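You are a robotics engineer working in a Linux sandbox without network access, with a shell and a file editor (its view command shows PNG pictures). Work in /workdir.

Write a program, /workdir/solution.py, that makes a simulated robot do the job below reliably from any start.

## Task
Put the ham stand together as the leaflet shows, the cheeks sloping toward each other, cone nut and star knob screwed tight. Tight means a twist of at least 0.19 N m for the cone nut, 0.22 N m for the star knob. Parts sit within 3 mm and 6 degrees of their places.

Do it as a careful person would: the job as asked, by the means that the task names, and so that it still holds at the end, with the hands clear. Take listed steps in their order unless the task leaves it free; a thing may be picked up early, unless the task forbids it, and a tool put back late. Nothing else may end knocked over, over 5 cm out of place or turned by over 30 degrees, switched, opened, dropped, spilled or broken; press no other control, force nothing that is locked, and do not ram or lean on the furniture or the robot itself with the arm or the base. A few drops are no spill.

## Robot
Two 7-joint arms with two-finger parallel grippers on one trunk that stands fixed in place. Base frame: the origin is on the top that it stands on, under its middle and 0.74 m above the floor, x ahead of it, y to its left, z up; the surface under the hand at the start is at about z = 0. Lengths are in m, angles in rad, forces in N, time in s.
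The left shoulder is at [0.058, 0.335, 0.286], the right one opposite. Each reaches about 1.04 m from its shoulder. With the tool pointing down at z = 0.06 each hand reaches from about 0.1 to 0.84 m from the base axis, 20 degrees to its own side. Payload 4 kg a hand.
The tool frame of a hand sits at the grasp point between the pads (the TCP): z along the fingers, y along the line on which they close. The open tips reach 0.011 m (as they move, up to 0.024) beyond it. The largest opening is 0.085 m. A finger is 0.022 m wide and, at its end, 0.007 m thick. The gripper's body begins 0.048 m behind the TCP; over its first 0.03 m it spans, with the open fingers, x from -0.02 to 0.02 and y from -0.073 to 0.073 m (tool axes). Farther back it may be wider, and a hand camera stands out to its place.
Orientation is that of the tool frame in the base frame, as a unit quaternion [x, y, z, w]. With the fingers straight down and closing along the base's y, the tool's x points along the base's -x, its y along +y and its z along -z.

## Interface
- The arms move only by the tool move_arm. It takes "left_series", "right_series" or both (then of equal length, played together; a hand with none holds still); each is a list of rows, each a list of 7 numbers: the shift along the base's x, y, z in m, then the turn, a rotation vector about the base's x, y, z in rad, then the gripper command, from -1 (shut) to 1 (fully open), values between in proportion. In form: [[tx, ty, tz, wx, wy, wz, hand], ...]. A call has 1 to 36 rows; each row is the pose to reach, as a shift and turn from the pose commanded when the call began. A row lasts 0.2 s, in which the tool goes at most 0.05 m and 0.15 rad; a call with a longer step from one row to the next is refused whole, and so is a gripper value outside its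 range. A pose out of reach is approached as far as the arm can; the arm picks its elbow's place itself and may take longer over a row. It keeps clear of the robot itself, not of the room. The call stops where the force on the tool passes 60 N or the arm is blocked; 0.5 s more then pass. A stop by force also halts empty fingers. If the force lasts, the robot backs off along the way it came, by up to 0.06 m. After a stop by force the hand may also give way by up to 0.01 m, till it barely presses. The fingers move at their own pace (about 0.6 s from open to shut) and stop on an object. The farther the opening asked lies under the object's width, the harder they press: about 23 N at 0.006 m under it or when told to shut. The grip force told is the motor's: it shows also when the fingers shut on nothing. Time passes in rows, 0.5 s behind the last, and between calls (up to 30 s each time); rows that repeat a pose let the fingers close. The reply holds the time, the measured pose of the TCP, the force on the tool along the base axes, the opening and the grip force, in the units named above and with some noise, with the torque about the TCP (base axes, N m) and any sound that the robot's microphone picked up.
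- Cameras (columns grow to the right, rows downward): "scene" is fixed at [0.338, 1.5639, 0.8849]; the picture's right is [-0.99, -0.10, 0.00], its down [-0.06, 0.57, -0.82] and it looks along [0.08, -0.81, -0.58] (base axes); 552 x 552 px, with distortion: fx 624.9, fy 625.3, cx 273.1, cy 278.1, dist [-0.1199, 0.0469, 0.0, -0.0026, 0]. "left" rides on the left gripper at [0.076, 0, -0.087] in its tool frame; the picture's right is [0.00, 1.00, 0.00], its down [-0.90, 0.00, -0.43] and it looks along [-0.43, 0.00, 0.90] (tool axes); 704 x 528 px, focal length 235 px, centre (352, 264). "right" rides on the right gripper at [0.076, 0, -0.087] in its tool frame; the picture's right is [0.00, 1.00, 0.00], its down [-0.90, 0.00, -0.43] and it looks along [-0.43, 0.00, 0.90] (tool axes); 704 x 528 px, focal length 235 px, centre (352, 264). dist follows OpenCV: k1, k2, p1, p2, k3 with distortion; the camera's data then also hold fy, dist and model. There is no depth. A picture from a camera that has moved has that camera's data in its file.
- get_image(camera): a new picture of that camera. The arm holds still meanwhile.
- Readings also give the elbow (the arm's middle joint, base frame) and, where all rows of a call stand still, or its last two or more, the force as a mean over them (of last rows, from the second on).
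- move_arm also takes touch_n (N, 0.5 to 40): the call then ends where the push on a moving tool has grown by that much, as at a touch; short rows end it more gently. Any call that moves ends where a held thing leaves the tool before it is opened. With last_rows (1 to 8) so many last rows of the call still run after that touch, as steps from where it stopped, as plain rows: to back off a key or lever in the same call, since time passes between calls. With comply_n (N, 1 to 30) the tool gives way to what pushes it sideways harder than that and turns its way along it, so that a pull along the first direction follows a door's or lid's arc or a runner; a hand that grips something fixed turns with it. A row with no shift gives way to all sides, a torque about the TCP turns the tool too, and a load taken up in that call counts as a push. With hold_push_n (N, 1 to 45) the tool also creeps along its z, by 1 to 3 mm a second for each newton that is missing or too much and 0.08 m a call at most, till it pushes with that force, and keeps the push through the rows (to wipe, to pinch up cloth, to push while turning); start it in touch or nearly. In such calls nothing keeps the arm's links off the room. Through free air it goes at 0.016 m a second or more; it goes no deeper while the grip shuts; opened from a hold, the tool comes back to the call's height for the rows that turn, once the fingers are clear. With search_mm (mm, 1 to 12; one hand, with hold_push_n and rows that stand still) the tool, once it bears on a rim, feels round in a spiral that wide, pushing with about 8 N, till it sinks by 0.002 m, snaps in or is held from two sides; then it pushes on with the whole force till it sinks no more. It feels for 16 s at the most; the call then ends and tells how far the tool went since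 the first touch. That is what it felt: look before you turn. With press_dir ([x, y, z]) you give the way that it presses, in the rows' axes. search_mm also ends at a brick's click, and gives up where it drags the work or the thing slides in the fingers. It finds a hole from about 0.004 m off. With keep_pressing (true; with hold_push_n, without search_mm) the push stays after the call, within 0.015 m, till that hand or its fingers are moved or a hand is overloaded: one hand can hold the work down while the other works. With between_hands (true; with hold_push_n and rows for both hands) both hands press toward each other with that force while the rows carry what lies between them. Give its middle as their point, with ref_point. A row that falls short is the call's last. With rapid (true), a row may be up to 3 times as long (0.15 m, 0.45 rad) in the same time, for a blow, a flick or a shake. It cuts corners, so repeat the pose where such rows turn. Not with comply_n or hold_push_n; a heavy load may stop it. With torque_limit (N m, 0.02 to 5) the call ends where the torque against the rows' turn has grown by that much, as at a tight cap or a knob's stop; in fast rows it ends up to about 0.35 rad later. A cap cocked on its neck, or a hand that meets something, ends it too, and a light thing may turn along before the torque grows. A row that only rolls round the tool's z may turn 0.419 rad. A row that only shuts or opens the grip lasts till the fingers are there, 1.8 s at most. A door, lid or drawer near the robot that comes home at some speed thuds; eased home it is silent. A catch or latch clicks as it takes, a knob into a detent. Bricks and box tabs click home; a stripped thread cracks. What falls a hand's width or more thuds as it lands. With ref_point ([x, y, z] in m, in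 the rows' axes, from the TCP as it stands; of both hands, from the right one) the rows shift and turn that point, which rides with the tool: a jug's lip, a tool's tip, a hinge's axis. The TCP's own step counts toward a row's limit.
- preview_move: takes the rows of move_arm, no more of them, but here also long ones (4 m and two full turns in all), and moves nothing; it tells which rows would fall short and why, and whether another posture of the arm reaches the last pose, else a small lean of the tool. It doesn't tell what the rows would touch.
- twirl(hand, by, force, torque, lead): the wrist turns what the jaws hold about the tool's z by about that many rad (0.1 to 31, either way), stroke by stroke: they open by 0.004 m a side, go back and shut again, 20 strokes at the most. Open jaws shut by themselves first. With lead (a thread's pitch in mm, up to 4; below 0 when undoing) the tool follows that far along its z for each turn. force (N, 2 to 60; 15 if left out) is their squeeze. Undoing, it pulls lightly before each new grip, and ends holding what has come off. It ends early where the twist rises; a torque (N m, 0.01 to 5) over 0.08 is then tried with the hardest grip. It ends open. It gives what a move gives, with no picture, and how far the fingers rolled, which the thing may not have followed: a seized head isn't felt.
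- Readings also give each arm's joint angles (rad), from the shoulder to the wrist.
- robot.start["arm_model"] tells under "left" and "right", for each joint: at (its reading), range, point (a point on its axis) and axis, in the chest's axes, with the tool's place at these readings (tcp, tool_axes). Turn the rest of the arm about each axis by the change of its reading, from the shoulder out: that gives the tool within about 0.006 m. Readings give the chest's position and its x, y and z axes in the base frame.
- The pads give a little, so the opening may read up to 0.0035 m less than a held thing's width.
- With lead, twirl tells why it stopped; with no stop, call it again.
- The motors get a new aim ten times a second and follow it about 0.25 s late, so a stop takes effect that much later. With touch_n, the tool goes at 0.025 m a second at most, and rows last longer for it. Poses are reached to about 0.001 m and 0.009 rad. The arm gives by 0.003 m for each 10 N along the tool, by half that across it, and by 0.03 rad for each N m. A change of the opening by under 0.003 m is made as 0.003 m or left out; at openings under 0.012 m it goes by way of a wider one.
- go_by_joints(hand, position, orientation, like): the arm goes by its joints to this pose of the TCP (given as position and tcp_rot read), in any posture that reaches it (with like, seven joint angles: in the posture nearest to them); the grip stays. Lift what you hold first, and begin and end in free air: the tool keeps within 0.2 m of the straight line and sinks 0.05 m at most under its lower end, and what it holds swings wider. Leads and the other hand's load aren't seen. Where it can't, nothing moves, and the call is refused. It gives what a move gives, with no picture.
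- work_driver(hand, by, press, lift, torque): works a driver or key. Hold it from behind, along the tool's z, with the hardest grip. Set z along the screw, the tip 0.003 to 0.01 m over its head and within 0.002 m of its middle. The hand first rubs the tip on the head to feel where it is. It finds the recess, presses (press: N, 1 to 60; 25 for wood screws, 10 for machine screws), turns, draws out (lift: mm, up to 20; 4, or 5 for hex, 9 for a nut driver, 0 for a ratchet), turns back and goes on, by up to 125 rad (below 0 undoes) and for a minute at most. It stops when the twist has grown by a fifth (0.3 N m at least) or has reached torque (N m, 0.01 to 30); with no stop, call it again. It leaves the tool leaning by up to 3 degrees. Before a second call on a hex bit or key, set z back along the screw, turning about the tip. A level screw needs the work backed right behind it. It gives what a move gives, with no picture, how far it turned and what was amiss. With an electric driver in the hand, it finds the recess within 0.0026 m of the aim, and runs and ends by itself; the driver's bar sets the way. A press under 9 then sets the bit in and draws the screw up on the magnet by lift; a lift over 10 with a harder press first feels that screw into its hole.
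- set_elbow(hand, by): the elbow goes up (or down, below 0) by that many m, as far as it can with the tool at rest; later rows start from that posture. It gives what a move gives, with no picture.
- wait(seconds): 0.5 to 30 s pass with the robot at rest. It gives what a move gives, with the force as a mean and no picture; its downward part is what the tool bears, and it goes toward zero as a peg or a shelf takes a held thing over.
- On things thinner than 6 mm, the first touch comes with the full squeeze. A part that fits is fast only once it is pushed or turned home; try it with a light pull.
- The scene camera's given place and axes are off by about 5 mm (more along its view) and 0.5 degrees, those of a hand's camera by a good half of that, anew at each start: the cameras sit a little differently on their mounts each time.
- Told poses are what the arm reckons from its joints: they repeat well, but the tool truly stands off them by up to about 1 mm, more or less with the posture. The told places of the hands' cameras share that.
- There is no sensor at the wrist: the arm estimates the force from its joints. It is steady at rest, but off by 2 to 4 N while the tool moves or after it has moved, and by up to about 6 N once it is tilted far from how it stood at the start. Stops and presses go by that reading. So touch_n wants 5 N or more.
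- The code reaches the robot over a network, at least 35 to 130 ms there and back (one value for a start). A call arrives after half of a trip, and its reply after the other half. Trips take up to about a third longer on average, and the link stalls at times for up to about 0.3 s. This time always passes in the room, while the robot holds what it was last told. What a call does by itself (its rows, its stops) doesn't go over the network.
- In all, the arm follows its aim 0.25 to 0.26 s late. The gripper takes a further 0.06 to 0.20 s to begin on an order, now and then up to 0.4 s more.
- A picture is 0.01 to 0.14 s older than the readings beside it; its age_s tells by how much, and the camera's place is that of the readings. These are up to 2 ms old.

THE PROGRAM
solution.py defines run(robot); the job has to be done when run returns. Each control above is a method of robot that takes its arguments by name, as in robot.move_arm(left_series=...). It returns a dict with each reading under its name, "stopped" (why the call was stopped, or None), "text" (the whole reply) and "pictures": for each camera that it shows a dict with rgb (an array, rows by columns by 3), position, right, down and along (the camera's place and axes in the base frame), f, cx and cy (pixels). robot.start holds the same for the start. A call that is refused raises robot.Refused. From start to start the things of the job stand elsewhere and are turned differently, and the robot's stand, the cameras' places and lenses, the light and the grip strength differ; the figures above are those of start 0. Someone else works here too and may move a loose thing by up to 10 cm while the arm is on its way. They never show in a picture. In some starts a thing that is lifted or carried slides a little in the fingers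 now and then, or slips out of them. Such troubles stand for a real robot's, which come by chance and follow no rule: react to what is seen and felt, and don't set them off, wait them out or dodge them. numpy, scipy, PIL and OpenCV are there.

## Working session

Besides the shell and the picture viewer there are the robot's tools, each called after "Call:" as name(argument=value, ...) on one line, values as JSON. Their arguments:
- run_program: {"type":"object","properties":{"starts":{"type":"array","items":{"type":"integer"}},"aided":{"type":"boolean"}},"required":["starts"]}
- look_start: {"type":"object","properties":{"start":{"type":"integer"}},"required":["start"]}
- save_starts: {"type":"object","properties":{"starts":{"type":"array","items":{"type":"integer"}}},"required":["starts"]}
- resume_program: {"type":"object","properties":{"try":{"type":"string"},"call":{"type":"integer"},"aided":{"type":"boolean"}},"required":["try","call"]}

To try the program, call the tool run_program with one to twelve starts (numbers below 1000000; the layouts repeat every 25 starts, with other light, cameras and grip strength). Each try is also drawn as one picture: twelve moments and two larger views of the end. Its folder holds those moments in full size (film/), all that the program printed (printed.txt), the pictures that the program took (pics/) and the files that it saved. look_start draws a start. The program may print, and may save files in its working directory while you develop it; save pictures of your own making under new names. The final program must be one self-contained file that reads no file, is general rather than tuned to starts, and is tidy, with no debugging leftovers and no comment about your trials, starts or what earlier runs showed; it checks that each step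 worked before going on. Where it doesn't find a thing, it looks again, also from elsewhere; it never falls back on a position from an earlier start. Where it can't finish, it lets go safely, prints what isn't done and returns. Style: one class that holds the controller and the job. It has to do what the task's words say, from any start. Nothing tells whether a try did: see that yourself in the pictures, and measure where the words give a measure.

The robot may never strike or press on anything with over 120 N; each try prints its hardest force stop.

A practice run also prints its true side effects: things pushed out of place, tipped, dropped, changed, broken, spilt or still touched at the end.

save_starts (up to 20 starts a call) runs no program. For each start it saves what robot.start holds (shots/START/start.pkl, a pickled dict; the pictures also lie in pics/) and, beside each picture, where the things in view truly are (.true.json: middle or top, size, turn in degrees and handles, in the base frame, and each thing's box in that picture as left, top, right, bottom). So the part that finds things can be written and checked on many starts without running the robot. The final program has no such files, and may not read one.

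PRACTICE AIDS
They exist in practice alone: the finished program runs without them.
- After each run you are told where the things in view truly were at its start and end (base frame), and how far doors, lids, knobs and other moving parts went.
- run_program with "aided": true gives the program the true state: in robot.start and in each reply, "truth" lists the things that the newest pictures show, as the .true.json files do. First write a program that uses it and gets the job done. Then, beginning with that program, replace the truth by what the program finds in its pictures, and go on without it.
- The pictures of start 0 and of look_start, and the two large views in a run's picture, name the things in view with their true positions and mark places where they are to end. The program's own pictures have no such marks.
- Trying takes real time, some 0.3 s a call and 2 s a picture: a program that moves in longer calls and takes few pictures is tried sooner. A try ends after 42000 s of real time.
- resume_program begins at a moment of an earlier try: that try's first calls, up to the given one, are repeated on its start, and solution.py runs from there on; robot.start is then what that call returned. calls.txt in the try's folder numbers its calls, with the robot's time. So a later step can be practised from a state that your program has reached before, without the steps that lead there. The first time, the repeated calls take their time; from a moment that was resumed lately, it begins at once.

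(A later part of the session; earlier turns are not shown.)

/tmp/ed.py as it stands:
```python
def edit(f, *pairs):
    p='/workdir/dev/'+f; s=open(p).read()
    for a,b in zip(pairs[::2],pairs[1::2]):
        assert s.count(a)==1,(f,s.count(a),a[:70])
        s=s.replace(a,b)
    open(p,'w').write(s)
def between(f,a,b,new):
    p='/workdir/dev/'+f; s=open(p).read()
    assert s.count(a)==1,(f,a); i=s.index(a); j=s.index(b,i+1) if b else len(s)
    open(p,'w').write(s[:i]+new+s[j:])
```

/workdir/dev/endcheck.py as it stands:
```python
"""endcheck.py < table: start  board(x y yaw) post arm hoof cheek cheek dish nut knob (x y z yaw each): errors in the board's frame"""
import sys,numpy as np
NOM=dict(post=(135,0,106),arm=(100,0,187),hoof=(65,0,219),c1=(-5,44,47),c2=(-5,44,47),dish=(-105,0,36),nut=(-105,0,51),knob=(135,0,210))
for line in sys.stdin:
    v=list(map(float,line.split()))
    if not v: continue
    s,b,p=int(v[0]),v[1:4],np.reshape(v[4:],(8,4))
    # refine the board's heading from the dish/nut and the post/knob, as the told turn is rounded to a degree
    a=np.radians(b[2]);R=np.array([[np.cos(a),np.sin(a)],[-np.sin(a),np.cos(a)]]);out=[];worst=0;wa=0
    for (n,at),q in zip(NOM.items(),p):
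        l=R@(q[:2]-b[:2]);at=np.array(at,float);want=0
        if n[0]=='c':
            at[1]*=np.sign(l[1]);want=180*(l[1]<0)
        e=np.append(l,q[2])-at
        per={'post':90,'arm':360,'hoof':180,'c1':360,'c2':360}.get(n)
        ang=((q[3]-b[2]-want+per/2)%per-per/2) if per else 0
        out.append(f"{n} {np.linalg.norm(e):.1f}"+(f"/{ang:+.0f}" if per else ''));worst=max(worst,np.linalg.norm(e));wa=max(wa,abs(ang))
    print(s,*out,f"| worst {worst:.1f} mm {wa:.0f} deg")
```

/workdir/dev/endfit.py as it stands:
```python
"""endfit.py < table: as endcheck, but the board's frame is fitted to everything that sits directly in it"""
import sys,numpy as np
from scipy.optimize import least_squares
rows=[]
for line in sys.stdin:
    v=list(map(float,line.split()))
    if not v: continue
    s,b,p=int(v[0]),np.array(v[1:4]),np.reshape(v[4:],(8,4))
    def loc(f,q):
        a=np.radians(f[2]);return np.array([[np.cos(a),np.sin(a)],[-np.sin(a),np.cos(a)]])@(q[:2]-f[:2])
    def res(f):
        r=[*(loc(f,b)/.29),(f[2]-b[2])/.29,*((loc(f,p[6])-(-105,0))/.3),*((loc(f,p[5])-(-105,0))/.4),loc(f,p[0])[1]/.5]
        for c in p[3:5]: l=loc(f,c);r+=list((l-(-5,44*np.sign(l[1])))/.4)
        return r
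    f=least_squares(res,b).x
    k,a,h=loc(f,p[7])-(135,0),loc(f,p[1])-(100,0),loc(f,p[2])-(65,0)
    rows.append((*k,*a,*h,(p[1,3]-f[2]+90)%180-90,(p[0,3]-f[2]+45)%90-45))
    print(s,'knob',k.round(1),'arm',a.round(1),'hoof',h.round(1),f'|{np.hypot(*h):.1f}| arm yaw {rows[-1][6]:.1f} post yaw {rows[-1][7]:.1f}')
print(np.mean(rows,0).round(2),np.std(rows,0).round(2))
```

```bash
cd /workdir && sed -n 1,140p solution.py
```

```text
import contextlib
import functools
import itertools
import re
from types import SimpleNamespace as Record

import cv2
import numpy as np
from scipy import ndimage
from scipy.spatial import ConvexHull
from scipy.spatial.transform import Rotation, Slerp

X, Y, Z = np.eye(3)
MM = 0.001


# ---------------------------------------------------------------- poses

def pose(position=(0, 0, 0), turn=(0, 0, 0)):
    """A 4 x 4 pose from a position and a rotation vector; both may be stacks."""
    position, turn = np.broadcast_arrays(np.asarray(position, float), np.asarray(turn, float))
    result = np.zeros(position.shape[:-1] + (4, 4))
    axes = Rotation.from_rotvec(turn.reshape(-1, 3).copy()).as_matrix()
    result[..., :3, :3] = axes.reshape(position.shape + (3,))
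    result[..., :3, 3] = position
    result[..., 3, 3] = 1
    return result


def spin(angle, axis=Z):
    return pose(turn=np.multiply.outer(angle, axis))


def inverse(frame):
    return np.linalg.inv(frame)


def carry(frame, points):
    """Points given in a frame (or a stack of frames), in that frame's parent."""
    return points @ np.swapaxes(frame[..., :3, :3], -1, -2) + frame[..., None, :3, 3]


def turn_between(first, second):
    """The rotation vector, in parent axes, that takes one pose's axes to another's."""
    return Rotation.from_matrix(second[..., :3, :3] @ np.swapaxes(first[..., :3, :3], -1, -2)).as_rotvec()


def dot(first, second):
    return np.einsum("...i,...i->...", first, second)


def length(vectors):
    return np.sqrt(dot(vectors, vectors))


def unit(vectors):
    return vectors / np.maximum(length(vectors), 1e-12)[..., None]


def apart(first, second):
    """How far two poses lie apart, in m; a turn counts as the way that it takes a point 0.2 m off."""
    return np.maximum(length(first[..., :3, 3] - second[..., :3, 3]), 0.2 * length(turn_between(first, second)))


def heading(vectors):
    return np.arctan2(vectors[..., 1], vectors[..., 0])


# ---------------------------------------------------------------- shapes (sizes in mm)

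def box(x, y, z):
    """The corners of a box; each side is a width about zero or a (low, high) pair."""
    sides = [side if np.ndim(side) else (-side / 2, side / 2) for side in (x, y, z)]
    return np.array(list(itertools.product(*sides)), float)


def ring(radius, z, count=24, x=0.0):
    angles = np.arange(count) * 2 * np.pi / count
    return np.column_stack([x + radius * np.cos(angles), radius * np.sin(angles), np.full(count, z)])


def lathe(*profile, count=24, x=0.0):
    return np.vstack([ring(radius, z, count, x) for radius, z in profile])


def ball(radius):
    return lathe(*[(radius * np.cos(tilt), radius * np.sin(tilt)) for tilt in (-1.2, -0.4, 0.4, 1.2)], count=8)


def window(x, y, z, wide, deep):
    return np.array([[x + i * wide / 2, y + j * deep / 2, z] for i, j in ((1, 1), (-1, 1), (-1, -1), (1, -1))])


def hulls(solids):
    """Convex solids as their corners and the planes that bound them."""
    return Record(solids=[corners * MM for corners in solids],
                  planes=[np.unique(ConvexHull(corners * MM).equations.round(7), axis=0) for corners in solids])


def shape(solids, marks=()):
    """Convex solids, and closed outlines that run anticlockwise on their faces, with a table of their edges."""
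    edges = []
    for index, corners in enumerate(solids):
        hull = ConvexHull(corners * MM)
        found = {}
        for facet, beside in enumerate(hull.neighbors):
            for corner, other in enumerate(beside):
                normals = hull.equations[[facet, other], :3]
                if normals[0] @ normals[1] < 0.9999:
                    found[tuple(sorted(np.delete(hull.simplices[facet], corner)))] = normals
        for ends, normals in sorted(found.items()):
            edges.append((hull.points[list(ends)], normals, normals[0] @ normals[1] < 0.77, index))
    for outline in marks:
        normal = unit(np.cross(outline[1] - outline[0], outline[2] - outline[1]))
        for ends in zip(outline * MM, np.roll(outline, -1, axis=0) * MM):
            edges.append((ends, (normal, normal), True, 0))
    ends, normals, sharp, owner = map(np.array, zip(*edges))
    return Record(ends=ends, normals=normals, sharp=sharp, owner=owner, **vars(hulls(solids)))


# ---------------------------------------------------------------- the things (sizes in mm)

def fingertip(opening):
    """How far the fingertips reach beyond the TCP: they swing forward as the jaws close."""
    return 0.011 + 0.057 * (np.sqrt(1 - (opening / 0.114 - 0.103) ** 2) - 0.766)


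def grips(point, closing, width, angles, depths, cost=0.0, ahead=-Z, play=18):
    """Grips in a part's frame: the tips pass a point by a depth, coming in at angles about the closing line."""
    found = []
    for angle, depth, side in itertools.product(angles, depths, (1, -1)):
        along = Rotation.from_rotvec(np.radians(angle) * closing).apply(ahead)
        tool = pose(np.array(point) * MM + along * (depth * MM - fingertip(width * MM)))
        tool[:3, :3] = np.column_stack([np.cross(side * closing, along), side * closing, along])
        found.append(Record(tool=tool, held=tool, width=width * MM, opening=(width + play) * MM,
                            cost=cost + abs(angle) / 60 + (depths[0] - depth) / 8))
    return found


def dish_grips():
```

Call:
run_program(starts=[224,225,226,227,228,229,230,231,232,233,234,235], aided=false)

```text
start 224: the program ran to its end; ended at 2305 s after 970 calls; force stops 0; side effects: none; picture: runs/033_start224/film.png
truly, at the start (base frame, m): ham stand board middle [0.317, 0.442, 0.02], turned -133.0 degrees; stand post middle [-0.035, 0.28, 0.1], turned 168.0 degrees; stand arm middle [0.17, 0.5, 0.009], turned -137.0 degrees; hoof rest middle [0.082, 0.189, 0.049], turned -136.0 degrees; side cheek middle [0.338, 0.677, 0.039], turned -104.0 degrees; side cheek middle [0.366, 0.273, 0.039], turned -127.0 degrees; steel dish middle [0.515, 0.692, 0.008], turned -142.0 degrees; cone nut middle [0.455, 0.373, 0.014], turned -131.0 degrees; star knob middle [0.135, 0.076, 0.014], turned 30.0 degrees; leaflet middle [0.484, 0.123, 0.133], turned -133.0 degrees; cheek holder middle [0.58, 0.58, 0.013], turned -135.0 degrees; parts block middle [0.122, 0.227, 0.013], turned -136.0 degrees
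truly, at the end (base frame, m): ham stand board middle [0.317, 0.442, 0.02], turned -133.0 degrees; stand post middle [0.225, 0.343, 0.106], turned -133.0 degrees; stand arm middle [0.249, 0.369, 0.187], turned -134.0 degrees; hoof rest middle [0.273, 0.394, 0.219], turned -134.0 degrees; side cheek middle [0.353, 0.416, 0.047], turned -133.0 degrees; side cheek middle [0.289, 0.476, 0.047], turned 48.0 degrees; steel dish middle [0.389, 0.519, 0.036], turned -171.0 degrees; cone nut middle [0.389, 0.519, 0.051], turned -34.0 degrees; star knob middle [0.226, 0.343, 0.21], turned 150.0 degrees
hoof rest: the hoof rest did not go in; trying again
The ham stand is put together.

start 225: the program ran to its end; ended at 2257 s after 995 calls; force stops 0; side effects: none; picture: runs/033_start225/film.png
truly, at the start (base frame, m): ham stand board middle [0.445, 0.381, 0.02], turned -134.0 degrees; stand post middle [0.259, 0.25, 0.1], turned -168.0 degrees; stand arm middle [0.288, 0.487, 0.009], turned 53.0 degrees; hoof rest middle [0.218, 0.082, 0.049], turned -142.0 degrees; side cheek middle [0.774, 0.659, 0.039], turned 82.0 degrees; side cheek middle [0.662, 0.736, 0.039], turned 99.0 degrees; steel dish middle [0.497, 0.684, 0.008], turned 43.0 degrees; cone nut middle [0.744, 0.413, 0.014], turned -173.0 degrees; star knob middle [0.102, 0.049, 0.014], turned 161.0 degrees; cheek holder middle [0.651, 0.58, 0.013], turned -135.0 degrees; parts block middle [0.261, 0.116, 0.013], turned -142.0 degrees; leaflet middle [0.579, 0.158, 0.133], turned -130.0 degrees
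truly, at the end (base frame, m): ham stand board middle [0.444, 0.381, 0.02], turned -134.0 degrees; stand post middle [0.35, 0.284, 0.106], turned -134.0 degrees; stand arm middle [0.374, 0.309, 0.187], turned -134.0 degrees; hoof rest middle [0.398, 0.335, 0.219], turned 47.0 degrees; side cheek middle [0.479, 0.354, 0.047], turned -134.0 degrees; side cheek middle [0.416, 0.415, 0.047], turned 46.0 degrees; steel dish middle [0.517, 0.456, 0.036], turned 33.0 degrees; cone nut middle [0.517, 0.456, 0.051], turned 63.0 degrees; star knob middle [0.35, 0.284, 0.21], turned -152.0 degrees
steel dish: the grip missed the steel dish; trying again
steel dish: the steel dish slipped out of the fingers; trying again
cone nut: the cone nut slipped out of the fingers; trying again
second cheek: the second cheek slipped out of the fingers; trying again
The ham stand is put together.

start 226: the program ran to its end; ended at 2648 s after 1098 calls; force stops 0; side effects: ham cheek1 on the floor; picture: runs/033_start226/film.png
truly, at the start (base frame, m): ham stand board middle [0.467, -0.291, 0.02], turned -120.0 degrees; stand post middle [0.167, 0.024, 0.1], turned 59.0 degrees; stand arm middle [0.256, 0.018, 0.009], turned -124.0 degrees; hoof rest middle [0.203, -0.137, 0.049], turned 128.0 degrees; side cheek middle [0.665, -0.436, 0.039], turned 72.0 degrees; side cheek middle [0.73, -0.344, 0.039], turned 126.0 degrees; steel dish middle [0.741, -0.51, 0.008], turned -159.0 degrees; cone nut middle [0.488, -0.552, 0.014], turned 103.0 degrees; star knob middle [0.136, -0.229, 0.014], turned -33.0 degrees; leaflet middle [0.275, -0.58, 0.133], turned 129.0 degrees; parts block middle [0.237, -0.18, 0.013], turned 128.0 degrees; cheek holder middle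 [0.686, -0.615, 0.013], turned 135.0 degrees
truly, at the end (base frame, m): ham stand board middle [0.468, -0.291, 0.02], turned -120.0 degrees; stand post middle [0.167, 0.024, 0.1], turned 59.0 degrees; stand arm middle [0.256, 0.018, 0.009], turned -124.0 degrees; hoof rest middle [0.203, -0.137, 0.049], turned 128.0 degrees; side cheek middle [0.665, -0.436, 0.039], turned 72.0 degrees; steel dish middle [0.519, -0.2, 0.036], turned 170.0 degrees; cone nut middle [0.52, -0.2, 0.051], turned -89.0 degrees; star knob middle [0.136, -0.229, 0.014], turned -33.0 degrees; leaflet middle [0.275, -0.579, 0.133], turned 130.0 degrees
steel dish: the way to the steel dish is blocked; trying again
steel dish: the grip missed the steel dish; trying again
first cheek: the first cheek is not where it was seen; trying again
first cheek: the first cheek was not found; trying again
first cheek: the first cheek was not found; trying again
first cheek: the first cheek was not found; trying again
Stopped: the first cheek could not be put in its place
Not done: first cheek, second cheek, post, arm, star knob, hoof rest

start 227: the program ran to its end; ended at 1711 s after 712 calls; force stops 0; side effects: none; picture: runs/033_start227/film.png
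truly, at the start (base frame, m): ham stand board middle [0.502, -0.165, 0.02], turned 135.0 degrees; stand post middle [0.205, 0.057, 0.1], turned -97.0 degrees; stand arm middle [0.276, -0.033, 0.009], turned 77.0 degrees; hoof rest middle [0.146, -0.098, 0.049], turned 146.0 degrees; side cheek middle [0.843, -0.503, 0.039], turned 132.0 degrees; side cheek middle [0.426, -0.328, 0.039], turned -81.0 degrees; steel dish middle [0.658, -0.406, 0.008], turned 62.0 degrees; cone nut middle [0.782, -0.543, 0.014], turned 78.0 degrees; star knob middle [0.109, 0.1, 0.014], turned -112.0 degrees; leaflet middle [0.301, -0.53, 0.133], turned 133.0 degrees; cheek holder middle [0.615, -0.544, 0.013], turned 135.0 degrees
truly, at the end (base frame, m): ham stand board middle [0.502, -0.167, 0.02], turned 135.0 degrees; stand post middle [0.406, -0.071, 0.106], turned -135.0 degrees; stand arm middle [0.43, -0.096, 0.187], turned 133.0 degrees; hoof rest middle [0.454, -0.122, 0.219], turned 133.0 degrees; side cheek middle [0.474, -0.201, 0.047], turned 135.0 degrees; side cheek middle [0.536, -0.139, 0.047], turned -45.0 degrees; steel dish middle [0.576, -0.241, 0.036], turned 66.0 degrees; cone nut middle [0.575, -0.242, 0.051], turned -100.0 degrees; star knob middle [0.406, -0.071, 0.21], turned 173.0 degrees; leaflet middle [0.301, -0.53, 0.133], turned 133.0 degrees
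second cheek: the second cheek slipped out of the fingers; trying again
The ham stand is put together.

start 228: the program ran to its end; ended at 1596 s after 661 calls; force stops 0; side effects: none; picture: runs/033_start228/film.png
truly, at the start (base frame, m): ham stand board middle [0.541, -0.192, 0.02], turned 136.0 degrees; stand post middle [0.404, -0.27, 0.1], turned 144.0 degrees; stand arm middle [0.409, 0.084, 0.009], turned -171.0 degrees; hoof rest middle [0.236, -0.006, 0.049], turned 124.0 degrees; side cheek middle [0.857, -0.311, 0.039], turned 169.0 degrees; side cheek middle [0.457, -0.299, 0.039], turned -127.0 degrees; steel dish middle [0.743, -0.341, 0.008], turned 52.0 degrees; cone nut middle [0.83, -0.458, 0.014], turned 104.0 degrees; star knob middle [0.54, -0.006, 0.014], turned -116.0 degrees; leaflet middle [0.33, -0.498, 0.133], turned 134.0 degrees; cheek holder middle [0.686, -0.474, 0.013], turned 135.0 degrees; parts block middle [0.267, -0.052, 0.013], turned 124.0 degrees
truly, at the end (base frame, m): ham stand board middle [0.541, -0.192, 0.02], turned 135.0 degrees; stand post middle [0.445, -0.097, 0.106], turned 135.0 degrees; stand arm middle [0.469, -0.123, 0.187], turned 133.0 degrees; hoof rest middle [0.493, -0.148, 0.219], turned 134.0 degrees; side cheek middle [0.513, -0.227, 0.047], turned 135.0 degrees; side cheek middle [0.575, -0.164, 0.047], turned -44.0 degrees; steel dish middle [0.616, -0.266, 0.036], turned -34.0 degrees; cone nut middle [0.615, -0.266, 0.051], turned -117.0 degrees; star knob middle [0.445, -0.097, 0.21], turned -123.0 degrees; leaflet middle [0.331, -0.499, 0.133], turned 134.0 degrees
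The ham stand is put together.

start 229: the program ran to its end; ended at 1467 s after 598 calls; force stops 0; side effects: none; picture: runs/033_start229/film.png
truly, at the start (base frame, m): ham stand board middle [0.543, -0.251, 0.02], turned 143.0 degrees; stand post middle [0.319, 0.148, 0.1], turned 98.0 degrees; stand arm middle [0.263, -0.002, 0.009], turned 106.0 degrees; hoof rest middle [0.136, -0.088, 0.049], turned 147.0 degrees; side cheek middle [0.504, -0.477, 0.039], turned 56.0 degrees; side cheek middle [0.749, -0.48, 0.039], turned -171.0 degrees; steel dish middle [0.845, -0.377, 0.008], turned -105.0 degrees; cone nut middle [0.684, -0.436, 0.014], turned 178.0 degrees; star knob middle [0.114, 0.017, 0.014], turned -59.0 degrees; leaflet middle [0.31, -0.539, 0.133], turned 139.0 degrees; cheek holder middle [0.686, -0.545, 0.013], turned 135.0 degrees
truly, at the end (base frame, m): ham stand board middle [0.543, -0.251, 0.02], turned 143.0 degrees; stand post middle [0.435, -0.17, 0.106], turned 143.0 degrees; stand arm middle [0.463, -0.19, 0.187], turned 143.0 degrees; hoof rest middle [0.491, -0.211, 0.219], turned -37.0 degrees; side cheek middle [0.573, -0.219, 0.047], turned -36.0 degrees; side cheek middle [0.521, -0.289, 0.047], turned 143.0 degrees; steel dish middle [0.627, -0.314, 0.036], turned -122.0 degrees; cone nut middle [0.627, -0.314, 0.051], turned 38.0 degrees; star knob middle [0.435, -0.17, 0.21], turned -120.0 degrees; leaflet middle [0.31, -0.539, 0.133], turned 139.0 degrees
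The ham stand is put together.

start 230: the program ran to its end; ended at 1412 s after 547 calls; force stops 0; side effects: none; picture: runs/033_start230/film.png
truly, at the start (base frame, m): ham stand board middle [0.635, -0.245, 0.02], turned 141.0 degrees; stand post middle [0.464, 0.033, 0.1], turned -43.0 degrees; stand arm middle [0.461, -0.373, 0.009], turned 83.0 degrees; hoof rest middle [0.193, -0.113, 0.049], turned 124.0 degrees; side cheek middle [0.573, -0.43, 0.039], turned -130.0 degrees; side cheek middle [0.672, -0.642, 0.039], turned 130.0 degrees; steel dish middle [0.892, -0.432, 0.008], turned -133.0 degrees; cone nut middle [0.637, -0.545, 0.014], turned 62.0 degrees; star knob middle [0.391, -0.29, 0.014], turned 38.0 degrees; leaflet middle [0.344, -0.508, 0.133], turned 135.0 degrees; cheek holder middle [0.757, -0.544, 0.013], turned 135.0 degrees
truly, at the end (base frame, m): ham stand board middle [0.635, -0.244, 0.02], turned 141.0 degrees; stand post middle [0.53, -0.16, 0.106], turned -39.0 degrees; stand arm middle [0.557, -0.183, 0.187], turned 140.0 degrees; hoof rest middle [0.583, -0.205, 0.219], turned 140.0 degrees; side cheek middle [0.612, -0.282, 0.047], turned 141.0 degrees; side cheek middle [0.667, -0.213, 0.047], turned -38.0 degrees; steel dish middle [0.717, -0.31, 0.036], turned -134.0 degrees; cone nut middle [0.717, -0.31, 0.051], turned -108.0 degrees; star knob middle [0.53, -0.16, 0.21], turned 4.0 degrees; leaflet middle [0.344, -0.508, 0.133], turned 135.0 degrees
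The ham stand is put together.

start 231: the program ran to its end; ended at 1535 s after 569 calls; force stops 0; side effects: none; picture: runs/033_start231/film.png
truly, at the start (base frame, m): ham stand board middle [0.545, -0.282, 0.02], turned 134.0 degrees; stand post middle [0.313, -0.275, 0.1], turned -54.0 degrees; stand arm middle [0.251, 0.021, 0.009], turned -116.0 degrees; hoof rest middle [0.146, -0.083, 0.049], turned 128.0 degrees; side cheek middle [0.768, -0.394, 0.039], turned 13.0 degrees; side cheek middle [0.833, -0.34, 0.039], turned 105.0 degrees; steel dish middle [0.427, -0.381, 0.008], turned 62.0 degrees; cone nut middle [0.567, -0.579, 0.014], turned -29.0 degrees; star knob middle [0.391, -0.066, 0.014], turned -19.0 degrees; leaflet middle [0.316, -0.538, 0.133], turned 139.0 degrees; cheek holder middle [0.686, -0.545, 0.013], turned 135.0 degrees; parts block middle [0.18, -0.126, 0.013], turned 128.0 degrees
truly, at the end (base frame, m): ham stand board middle [0.544, -0.281, 0.02], turned 134.0 degrees; stand post middle [0.45, -0.184, 0.106], turned -46.0 degrees; stand arm middle [0.474, -0.21, 0.187], turned 133.0 degrees; hoof rest middle [0.498, -0.235, 0.219], turned -47.0 degrees; side cheek middle [0.579, -0.254, 0.047], turned -47.0 degrees; side cheek middle [0.516, -0.316, 0.047], turned 134.0 degrees; steel dish middle [0.617, -0.357, 0.036], turned 42.0 degrees; cone nut middle [0.617, -0.357, 0.051], turned -127.0 degrees; star knob middle [0.45, -0.184, 0.21], turned -62.0 degrees; leaflet middle [0.316, -0.538, 0.133], turned 139.0 degrees
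The ham stand is put together.

start 232: the program ran to its end; ended at 1542 s after 650 calls; force stops 0; side effects: none; picture: runs/033_start232/film.png
truly, at the start (base frame, m): ham stand board middle [0.551, -0.23, 0.02], turned -134.0 degrees; stand post middle [0.197, -0.019, 0.1], turned -40.0 degrees; stand arm middle [0.417, 0.021, 0.009], turned -117.0 degrees; hoof rest middle [0.216, -0.109, 0.049], turned 137.0 degrees; side cheek middle [0.858, -0.447, 0.039], turned -84.0 degrees; side cheek middle [0.68, -0.375, 0.039], turned 134.0 degrees; steel dish middle [0.775, -0.33, 0.008], turned -67.0 degrees; cone nut middle [0.968, -0.461, 0.014], turned -52.0 degrees; star knob middle [0.535, -0.052, 0.014], turned -112.0 degrees; parts block middle [0.256, -0.146, 0.013], turned 137.0 degrees; leaflet middle [0.408, -0.535, 0.133], turned 137.0 degrees
truly, at the end (base frame, m): ham stand board middle [0.55, -0.23, 0.02], turned -134.0 degrees; stand post middle [0.457, -0.328, 0.106], turned -134.0 degrees; stand arm middle [0.481, -0.303, 0.187], turned -135.0 degrees; hoof rest middle [0.505, -0.278, 0.219], turned 46.0 degrees; side cheek middle [0.522, -0.196, 0.047], turned 46.0 degrees; side cheek middle [0.586, -0.257, 0.047], turned -134.0 degrees; steel dish middle [0.622, -0.155, 0.036], turned -66.0 degrees; cone nut middle [0.623, -0.154, 0.051], turned 134.0 degrees; star knob middle [0.457, -0.328, 0.21], turned -146.0 degrees
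The ham stand is put together.

start 233: the program ran to its end; ended at 1413 s after 580 calls; force stops 0; side effects: none; picture: runs/033_start233/film.png
truly, at the start (base frame, m): ham stand board middle [0.516, -0.282, 0.02], turned 37.0 degrees; stand post middle [0.416, -0.027, 0.1], turned 152.0 degrees; stand arm middle [0.514, -0.024, 0.009], turned 126.0 degrees; hoof rest middle [0.229, -0.179, 0.049], turned 149.0 degrees; side cheek middle [0.861, -0.526, 0.039], turned 56.0 degrees; side cheek middle [0.642, -0.532, 0.039], turned 80.0 degrees; steel dish middle [0.763, -0.437, 0.008], turned 158.0 degrees; cone nut middle [0.613, -0.432, 0.014], turned -26.0 degrees; star knob middle [0.33, -0.04, 0.014], turned -145.0 degrees; leaflet middle [0.348, -0.552, 0.133], turned 138.0 degrees; parts block middle [0.276, -0.207, 0.013], turned 149.0 degrees
truly, at the end (base frame, m): ham stand board middle [0.516, -0.282, 0.02], turned 37.0 degrees; stand post middle [0.623, -0.2, 0.106], turned 127.0 degrees; stand arm middle [0.596, -0.221, 0.187], turned 37.0 degrees; hoof rest middle [0.568, -0.242, 0.219], turned 37.0 degrees; side cheek middle [0.539, -0.321, 0.047], turned -142.0 degrees; side cheek middle [0.486, -0.25, 0.047], turned 37.0 degrees; steel dish middle [0.433, -0.347, 0.036], turned 115.0 degrees; cone nut middle [0.433, -0.346, 0.051], turned -110.0 degrees; star knob middle [0.623, -0.2, 0.21], turned 141.0 degrees; leaflet middle [0.348, -0.552, 0.133], turned 138.0 degrees
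The ham stand is put together.

start 234: the program ran to its end; ended at 1741 s after 725 calls; force stops 0; side effects: none; picture: runs/033_start234/film.png
truly, at the start (base frame, m): ham stand board middle [0.585, -0.256, 0.02], turned -30.0 degrees; stand post middle [0.37, -0.131, 0.1], turned -135.0 degrees; stand arm middle [0.318, -0.286, 0.009], turned 5.0 degrees; hoof rest middle [0.14, -0.032, 0.049], turned 152.0 degrees; side cheek middle [0.852, -0.549, 0.039], turned 133.0 degrees; side cheek middle [0.552, -0.7, 0.039], turned 102.0 degrees; steel dish middle [0.438, -0.389, 0.008], turned -102.0 degrees; cone nut middle [0.491, -0.484, 0.014], turned 127.0 degrees; star knob middle [0.432, -0.066, 0.014], turned 58.0 degrees; leaflet middle [0.266, -0.565, 0.133], turned 139.0 degrees; cheek holder middle [0.65, -0.58, 0.013], turned 135.0 degrees
truly, at the end (base frame, m): ham stand board middle [0.585, -0.254, 0.02], turned -31.0 degrees; stand post middle [0.701, -0.324, 0.106], turned 149.0 degrees; stand arm middle [0.671, -0.305, 0.187], turned -32.0 degrees; hoof rest middle [0.642, -0.286, 0.219], turned 148.0 degrees; side cheek middle [0.558, -0.29, 0.047], turned 149.0 degrees; side cheek middle [0.603, -0.214, 0.047], turned -31.0 degrees; steel dish middle [0.495, -0.2, 0.036], turned -49.0 degrees; cone nut middle [0.495, -0.201, 0.051], turned 47.0 degrees; star knob middle [0.701, -0.323, 0.21], turned 71.0 degrees; leaflet middle [0.266, -0.565, 0.133], turned 139.0 degrees
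arm: the grip missed the arm; trying again
The ham stand is put together.

start 235: the program ran to its end; ended at 1624 s after 708 calls; force stops 0; side effects: none; picture: runs/033_start235/film.png
truly, at the start (base frame, m): ham stand board middle [0.542, -0.317, 0.02], turned -57.0 degrees; stand post middle [0.151, -0.268, 0.1], turned 84.0 degrees; stand arm middle [0.277, 0.034, 0.009], turned 123.0 degrees; hoof rest middle [0.184, -0.097, 0.049], turned 136.0 degrees; side cheek middle [0.49, -0.493, 0.039], turned 120.0 degrees; side cheek middle [0.523, -0.724, 0.039], turned -26.0 degrees; steel dish middle [0.781, -0.507, 0.008], turned 49.0 degrees; cone nut middle [0.904, -0.496, 0.014], turned 77.0 degrees; star knob middle [0.446, -0.066, 0.014], turned -6.0 degrees; leaflet middle [0.276, -0.534, 0.133], turned 135.0 degrees; parts block middle [0.223, -0.135, 0.013], turned 136.0 degrees; cheek holder middle [0.686, -0.615, 0.013], turned 135.0 degrees
truly, at the end (base frame, m): ham stand board middle [0.542, -0.316, 0.02], turned -57.0 degrees; stand post middle [0.615, -0.43, 0.106], turned -147.0 degrees; stand arm middle [0.596, -0.4, 0.187], turned -58.0 degrees; hoof rest middle [0.578, -0.371, 0.219], turned 122.0 degrees; side cheek middle [0.576, -0.288, 0.047], turned -58.0 degrees; side cheek middle [0.502, -0.335, 0.047], turned 123.0 degrees; steel dish middle [0.485, -0.228, 0.036], turned -25.0 degrees; cone nut middle [0.486, -0.228, 0.051], turned 113.0 degrees; star knob middle [0.615, -0.43, 0.21], turned -78.0 degrees; leaflet middle [0.276, -0.534, 0.133], turned 135.0 degrees
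steel dish: the grip missed the steel dish; trying again
steel dish: the steel dish doesn't stay still in the fingers; trying again
The ham stand is put together.
```

View /workdir/runs/033_start226/film.png

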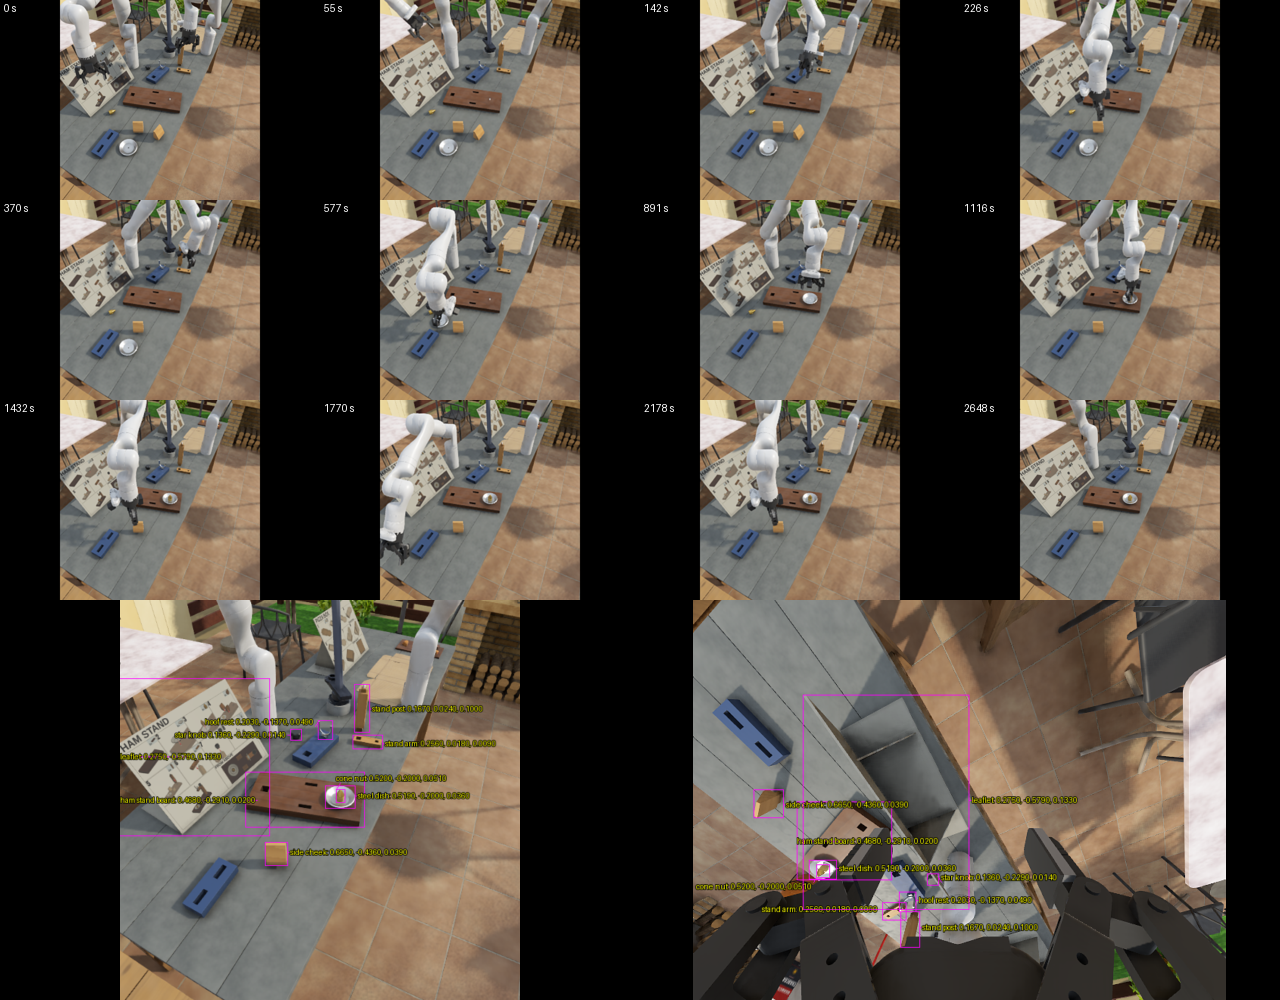

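```bash
cd /workdir && cat > dev/end033.txt <<'E'
224 317 442 -133  225 343 106 -133  249 369 187 -134  273 394 219 -134  353 416 47 -133  289 476 47 48  389 519 36 0  389 519 51 0  226 343 210 0
225 444 381 -134  350 284 106 -134  374 309 187 -134  398 335 219 47  479 354 47 -134  416 415 47 46  517 456 36 0  517 456 51 0  350 284 210 0
227 502 -167 135  406 -71 106 -135  430 -96 187 133  454 -122 219 133  474 -201 47 135  536 -139 47 -45  576 -241 36 0  575 -242 51 0  406 -71 210 0
228 541 -192 135  445 -97 106 135  469 -123 187 133  493 -148 219 134  513 -227 47 135  575 -164 47 -44  616 -266 36 0  615 -266 51 0  445 -97 210 0
229 543 -251 143  435 -170 106 143  463 -190 187 143  491 -211 219 -37  573 -219 47 -36  521 -289 47 143  627 -314 36 0  627 -314 51 0  435 -170 210 0
230 635 -244 141  530 -160 106 -39  557 -183 187 140  583 -205 219 140  612 -282 47 141  667 -213 47 -38  717 -310 36 0  717 -310 51 0  530 -160 210 0
231 544 -281 134  450 -184 106 -46  474 -210 187 133  498 -235 219 -47  579 -254 47 -47  516 -316 47 134  617 -357 36 0  617 -357 51 0  450 -184 210 0
232 550 -230 -134  457 -328 106 -134  481 -303 187 -135  505 -278 219 46  522 -196 47 46  586 -257 47 -134  622 -155 36 0  623 -154 51 0  457 -328 210 0
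233 516 -282 37  623 -200 106 127  596 -221 187 37  568 -242 219 37  539 -321 47 -142  486 -250 47 37  433 -347 36 0  433 -346 51 0  623 -200 210 0
234 585 -254 -31  701 -324 106 149  671 -305 187 -32  642 -286 219 148  558 -290 47 149  603 -214 47 -31  495 -200 36 0  495 -201 51 0  701 -323 210 0
235 542 -316 -57  615 -430 106 -147  596 -400 187 -58  578 -371 219 122  576 -288 47 -58  502 -335 47 123  485 -228 36 0  486 -228 51 0  615 -430 210 0
E
python3 dev/endcheck.py < dev/end033.txt; python3 dev/endfit.py < dev/end033.txt; ls runs/033_start226 runs/033_start226/film; ls runs/033_start226/pics | wc -l; head -5 runs/033_start226/calls.txt | cut -c1-300; ls dev dev/src; df -h /workdir | tail -1
```

```text
224 post 0.3/+0 arm 0.2/-1 hoof 0.6/-1 c1 0.5/+0 c2 0.8/+1 dish 0.4 nut 0.4 knob 1.1 | worst 1.1 mm 1 deg
225 post 0.2/+0 arm 0.5/+0 hoof 1.1/+1 c1 0.1/+0 c2 0.2/+0 dish 0.5 nut 0.5 knob 0.2 | worst 1.1 mm 1 deg
227 post 0.8/+0 arm 1.3/-2 hoof 2.3/-2 c1 0.8/+0 c2 0.8/+0 dish 0.3 nut 1.5 knob 0.8 | worst 2.3 mm 2 deg
228 post 0.7/+0 arm 2.1/-2 hoof 2.8/-1 c1 0.6/+0 c2 0.8/+1 dish 0.8 nut 0.3 knob 0.7 | worst 2.8 mm 2 deg
229 post 0.3/+0 arm 0.8/+0 hoof 0.9/+0 c1 0.5/+1 c2 0.5/+0 dish 0.2 nut 0.2 knob 0.3 | worst 0.9 mm 1 deg
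230 post 1.0/+0 arm 2.0/-1 hoof 2.4/-1 c1 1.0/+0 c2 0.4/+1 dish 0.4 nut 0.4 knob 1.0 | worst 2.4 mm 1 deg
231 post 0.2/+0 arm 1.1/-1 hoof 1.1/-1 c1 0.1/-1 c2 0.9/+0 dish 0.5 nut 0.5 knob 0.2 | worst 1.1 mm 1 deg
232 post 1.2/+0 arm 1.2/-1 hoof 1.3/+0 c1 0.2/+0 c2 0.9/+0 dish 1.1 nut 0.5 knob 1.2 | worst 1.3 mm 1 deg
233 post 1.1/+0 arm 0.8/+0 hoof 0.9/+0 c1 1.0/+1 c2 0.5/+0 dish 2.0 nut 1.2 knob 1.1 | worst 2.0 mm 1 deg
234 post 0.5/+0 arm 0.6/-1 hoof 2.0/-1 c1 0.9/+0 c2 0.5/+0 dish 0.1 nut 1.1 knob 0.6 | worst 2.0 mm 1 deg
235 post 0.9/+0 arm 0.5/-1 hoof 0.8/-1 c1 0.2/-1 c2 0.9/+0 dish 0.2 nut 1.2 knob 0.9 | worst 1.2 mm 1 deg
224 knob [-0.2  0.9] arm [ 0.1 -0.1] hoof [0.5 0.4] |0.7| arm yaw -1.0 post yaw 0.0
225 knob [-0.1  0. ] arm [ 0.3 -0.2] hoof [-0.1 -1.1] |1.1| arm yaw 0.1 post yaw 0.1
227 knob [0.4 0.3] arm [0.7 0.9] hoof [0.4 2.2] |2.2| arm yaw -1.8 post yaw 0.2
228 knob [-0.1  0. ] arm [-0.5  1.6] hoof [-0.1  2.4] |2.4| arm yaw -2.2 post yaw -0.2
229 knob [-0. -0.] arm [ 0.6 -0.8] hoof [ 0.6 -0.8] |1.0| arm yaw -0.1 post yaw -0.1
230 knob [-0.2  0.3] arm [-0.7  1.3] hoof [0.3 2.1] |2.2| arm yaw -1.2 post yaw -0.2
231 knob [ 0.3 -0. ] arm [-0.1  0.8] hoof [0.3 0.9] |1.0| arm yaw -1.0 post yaw -0.0
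232 knob [0.1 0.2] arm [0.5 0.3] hoof [0.8 0.4] |0.9| arm yaw -1.3 post yaw -0.3
233 knob [-0.2  0.4] arm [0.6 0.2] hoof [0.6 0.5] |0.8| arm yaw -0.5 post yaw -0.5
234 knob [-0.2  0.7] arm [-0.2  0.7] hoof [0.2 2.1] |2.2| arm yaw -1.1 post yaw -0.1
235 knob [ 0.3 -0. ] arm [-0.2  0.1] hoof [0.6 0.6] |0.9| arm yaw -0.7 post yaw 0.3
[ 0.01  0.25  0.11  0.44  0.37  0.9  -0.98 -0.07] [0.22 0.29 0.45 0.66 0.29 1.15 0.65 0.23]
runs/033_start226:
calls.txt
film
film.png
pics
printed.txt
solution.py

runs/033_start226/film:
00_0s.png
01_55s.png
02_142s.png
03_226s.png
04_370s.png
05_577s.png
06_891s.png
07_1116s.png
08_1432s.png
09_1770s.png
10_2178s.png
11_2648s.png
406
1 1.9 s move_arm
2 4.3 s move_arm
3 6.1 s move_arm
4 8.7 s move_arm
5 14.2 s move_arm
dev:
aid.py
base.py
build.sh
cal.py
chain.py
col.py
cover.py
d1.py
det1.py
dims.py
dims2.py
dishbias.py
e1.py
ed.py
end029.txt
end032.txt
end033.txt
endcheck.py
endfit.py
fin.py
final.py
fits.py
gone.py
ih.py
ih2.py
ih3.py
inhand.py
lay.py
lean.py
lib.py
m1.py
m2.py
m3.py
m4.py
meas.py
mem.py
mock.py
mont.py
mount0L.pkl
mount4L.pkl
moved.py
noway.py
picks.py
plantest.py
pv.py
rt.py
slips.py
solution_029.py
solution_032.py
src
src_028
src_029
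src_032
src_ctx4
src_ctx6
src_ctx7
st.py
stats.py
truth.py
x1.py
x2.py
x3.py
x4.py
x5.py
x6.py

dev/src:
a_geometry.py
b_parts.py
c_vision.py
c_visionb.py
d_motion.py
e_control.py
f_finding.py
g_planning.py
h_job.py
/dev/vda        252G  9.3G   72G  12% /
```

```bash
cd /workdir; awk '$2>135 && $2<260' runs/033_start226/calls.txt | tr '\n' ';' | cut -c1-3000; echo; ls runs/033_start226/pics | head -70 | tr '\n' ' '; cat runs/033_start226/pics/$(ls runs/033_start226/pics | grep json | sed -n 10p); cat dev/mont.py dev/build.sh dev/ed.py
```

```text
55 136.3 s set_elbow;56 137.3 s move_arm;57 137.4 s get_image;58 141.1 s move_arm;59 142.1 s move_arm;60 142.3 s get_image;61 146.7 s move_arm;62 149.4 s move_arm;63 152.1 s move_arm;64 153.1 s move_arm;65 153.2 s get_image;66 156.3 s move_arm;67 159.3 s move_arm;68 160.8 s set_elbow;69 161.9 s move_arm;70 162.0 s get_image;71 164.3 s move_arm;72 167.4 s move_arm;73 170.4 s move_arm;74 171.5 s move_arm;75 171.6 s get_image;76 173.3 s move_arm;77 174.7 s move_arm;78 177.6 s move_arm;79 178.8 s move_arm;80 181.8 s move_arm;81 183.4 s move_arm;82 186.9 s move_arm;83 187.9 s move_arm;84 188.0 s get_image;85 189.2 s move_arm;86 190.7 s move_arm;87 191.7 s move_arm;88 191.8 s get_image;89 195.7 s move_arm;90 199.1 s move_arm;91 200.1 s move_arm;92 200.2 s get_image;93 202.2 s move_arm;94 205.7 s move_arm;95 206.7 s move_arm;96 206.9 s get_image;97 210.2 s move_arm;98 213.2 s move_arm;99 214.2 s move_arm;100 214.3 s get_image;101 217.9 s move_arm;102 220.6 s move_arm;103 222.1 s set_elbow;104 223.2 s move_arm;105 223.5 s get_image;106 226.2 s move_arm;107 227.3 s set_elbow;108 230.7 s move_arm;109 232.2 s set_elbow;110 233.2 s move_arm;111 233.3 s get_image;112 239.2 s move_arm;113 241.9 s move_arm;114 244.3 s move_arm;115 245.3 s move_arm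;116 245.4 s get_image;117 251.4 s move_arm;118 254.9 s move_arm;119 258.2 s move_arm;

000_left.json 000_left.png 000_right.json 000_right.png 000_scene.json 000_scene.png 018_right.json 018_right.png 023_right.json 023_right.png 028_right.json 028_right.png 033_right.json 033_right.png 037_right.json 037_right.png 042_right.json 042_right.png 046_right.json 046_right.png 052_right.json 052_right.png 060_right.json 060_right.png 066_right.json 066_right.png 072_right.json 072_right.png 076_right.json 076_right.png 082_right.json 082_right.png 088_right.json 088_right.png 094_right.json 094_right.png 1001_right.json 1001_right.png 1006_right.json 1006_right.png 1010_right.json 1010_right.png 1016_right.json 1016_right.png 1023_right.json 1023_right.png 1029_right.json 1029_right.png 1038_right.json 1038_right.png 1043_right.json 1043_right.png 104_right.json 104_right.png 1051_right.json 1051_right.png 1055_right.json 1055_right.png 1061_right.json 1061_right.png 1065_right.json 1065_right.png 1071_right.json 1071_right.png 1077_right.json 1077_right.png 1082_right.json 1082_right.png 1090_right.json 1090_right.png {"position": [0.5275, -0.2422, 0.2761], "right": [-0.026, -0.9783, 0.2056], "down": [-0.9727, 0.0721, 0.2203], "along": [-0.2304, -0.1943, -0.9535], "f": 234.8, "cx": 352.0, "cy": 264.0, "age_s": 0.09}import sys,cv2,numpy as np
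def mont(ims,cols,w=None):
    if w: ims=[cv2.resize(i,(w,int(i.shape[0]*w/i.shape[1])),interpolation=cv2.INTER_AREA) for i in ims]
    h=max(i.shape[0] for i in ims);W=max(i.shape[1] for i in ims)
    rows=(len(ims)+cols-1)//cols
    o=np.zeros((rows*h,cols*W,3),np.uint8)
    for k,i in enumerate(ims):
        o[k//cols*h:k//cols*h+i.shape[0],k%cols*W:k%cols*W+i.shape[1]]=i
    return o
if __name__=='__main__':
    out=sys.argv[1];cols=int(sys.argv[2]);w=int(sys.argv[3])
    ims=[]
    for f in sys.argv[4:]:
        i=cv2.imread(f); 
        if w: i=cv2.resize(i,(w,int(i.shape[0]*w/i.shape[1])),interpolation=cv2.INTER_AREA if w<i.shape[1] else cv2.INTER_CUBIC)
        cv2.putText(i,f[-28:],(3,14),0,0.45,(0,255,255),1); ims.append(i)
    cv2.imwrite(out,mont(ims,cols))
#!/bin/bash
# build.sh [extra dev files...] : concatenates the sources (and dev add-ons) into solution.py
cd /workdir; cat dev/src/*.py "$@" > solution.py; python3 -c "import ast;ast.parse(open('/workdir/solution.py').read())" && wc -l solution.py
def edit(f, *pairs):
    p='/workdir/dev/'+(f if '.' in f else 'src/'+f+'.py'); s=open(p).read()
    for a,b in zip(pairs[::2],pairs[1::2]):
        assert s.count(a)==1,(f,s.count(a),a[:70])
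        s=s.replace(a,b)
    open(p,'w').write(s)
def between(f,a,b,new):
    p='/workdir/dev/'+(f if '.' in f else 'src/'+f+'.py'); s=open(p).read()
    assert s.count(a)==1,(f,a); i=s.index(a); j=s.index(b,i+1) if b else len(s)
    open(p,'w').write(s[:i]+new+s[j:])
```

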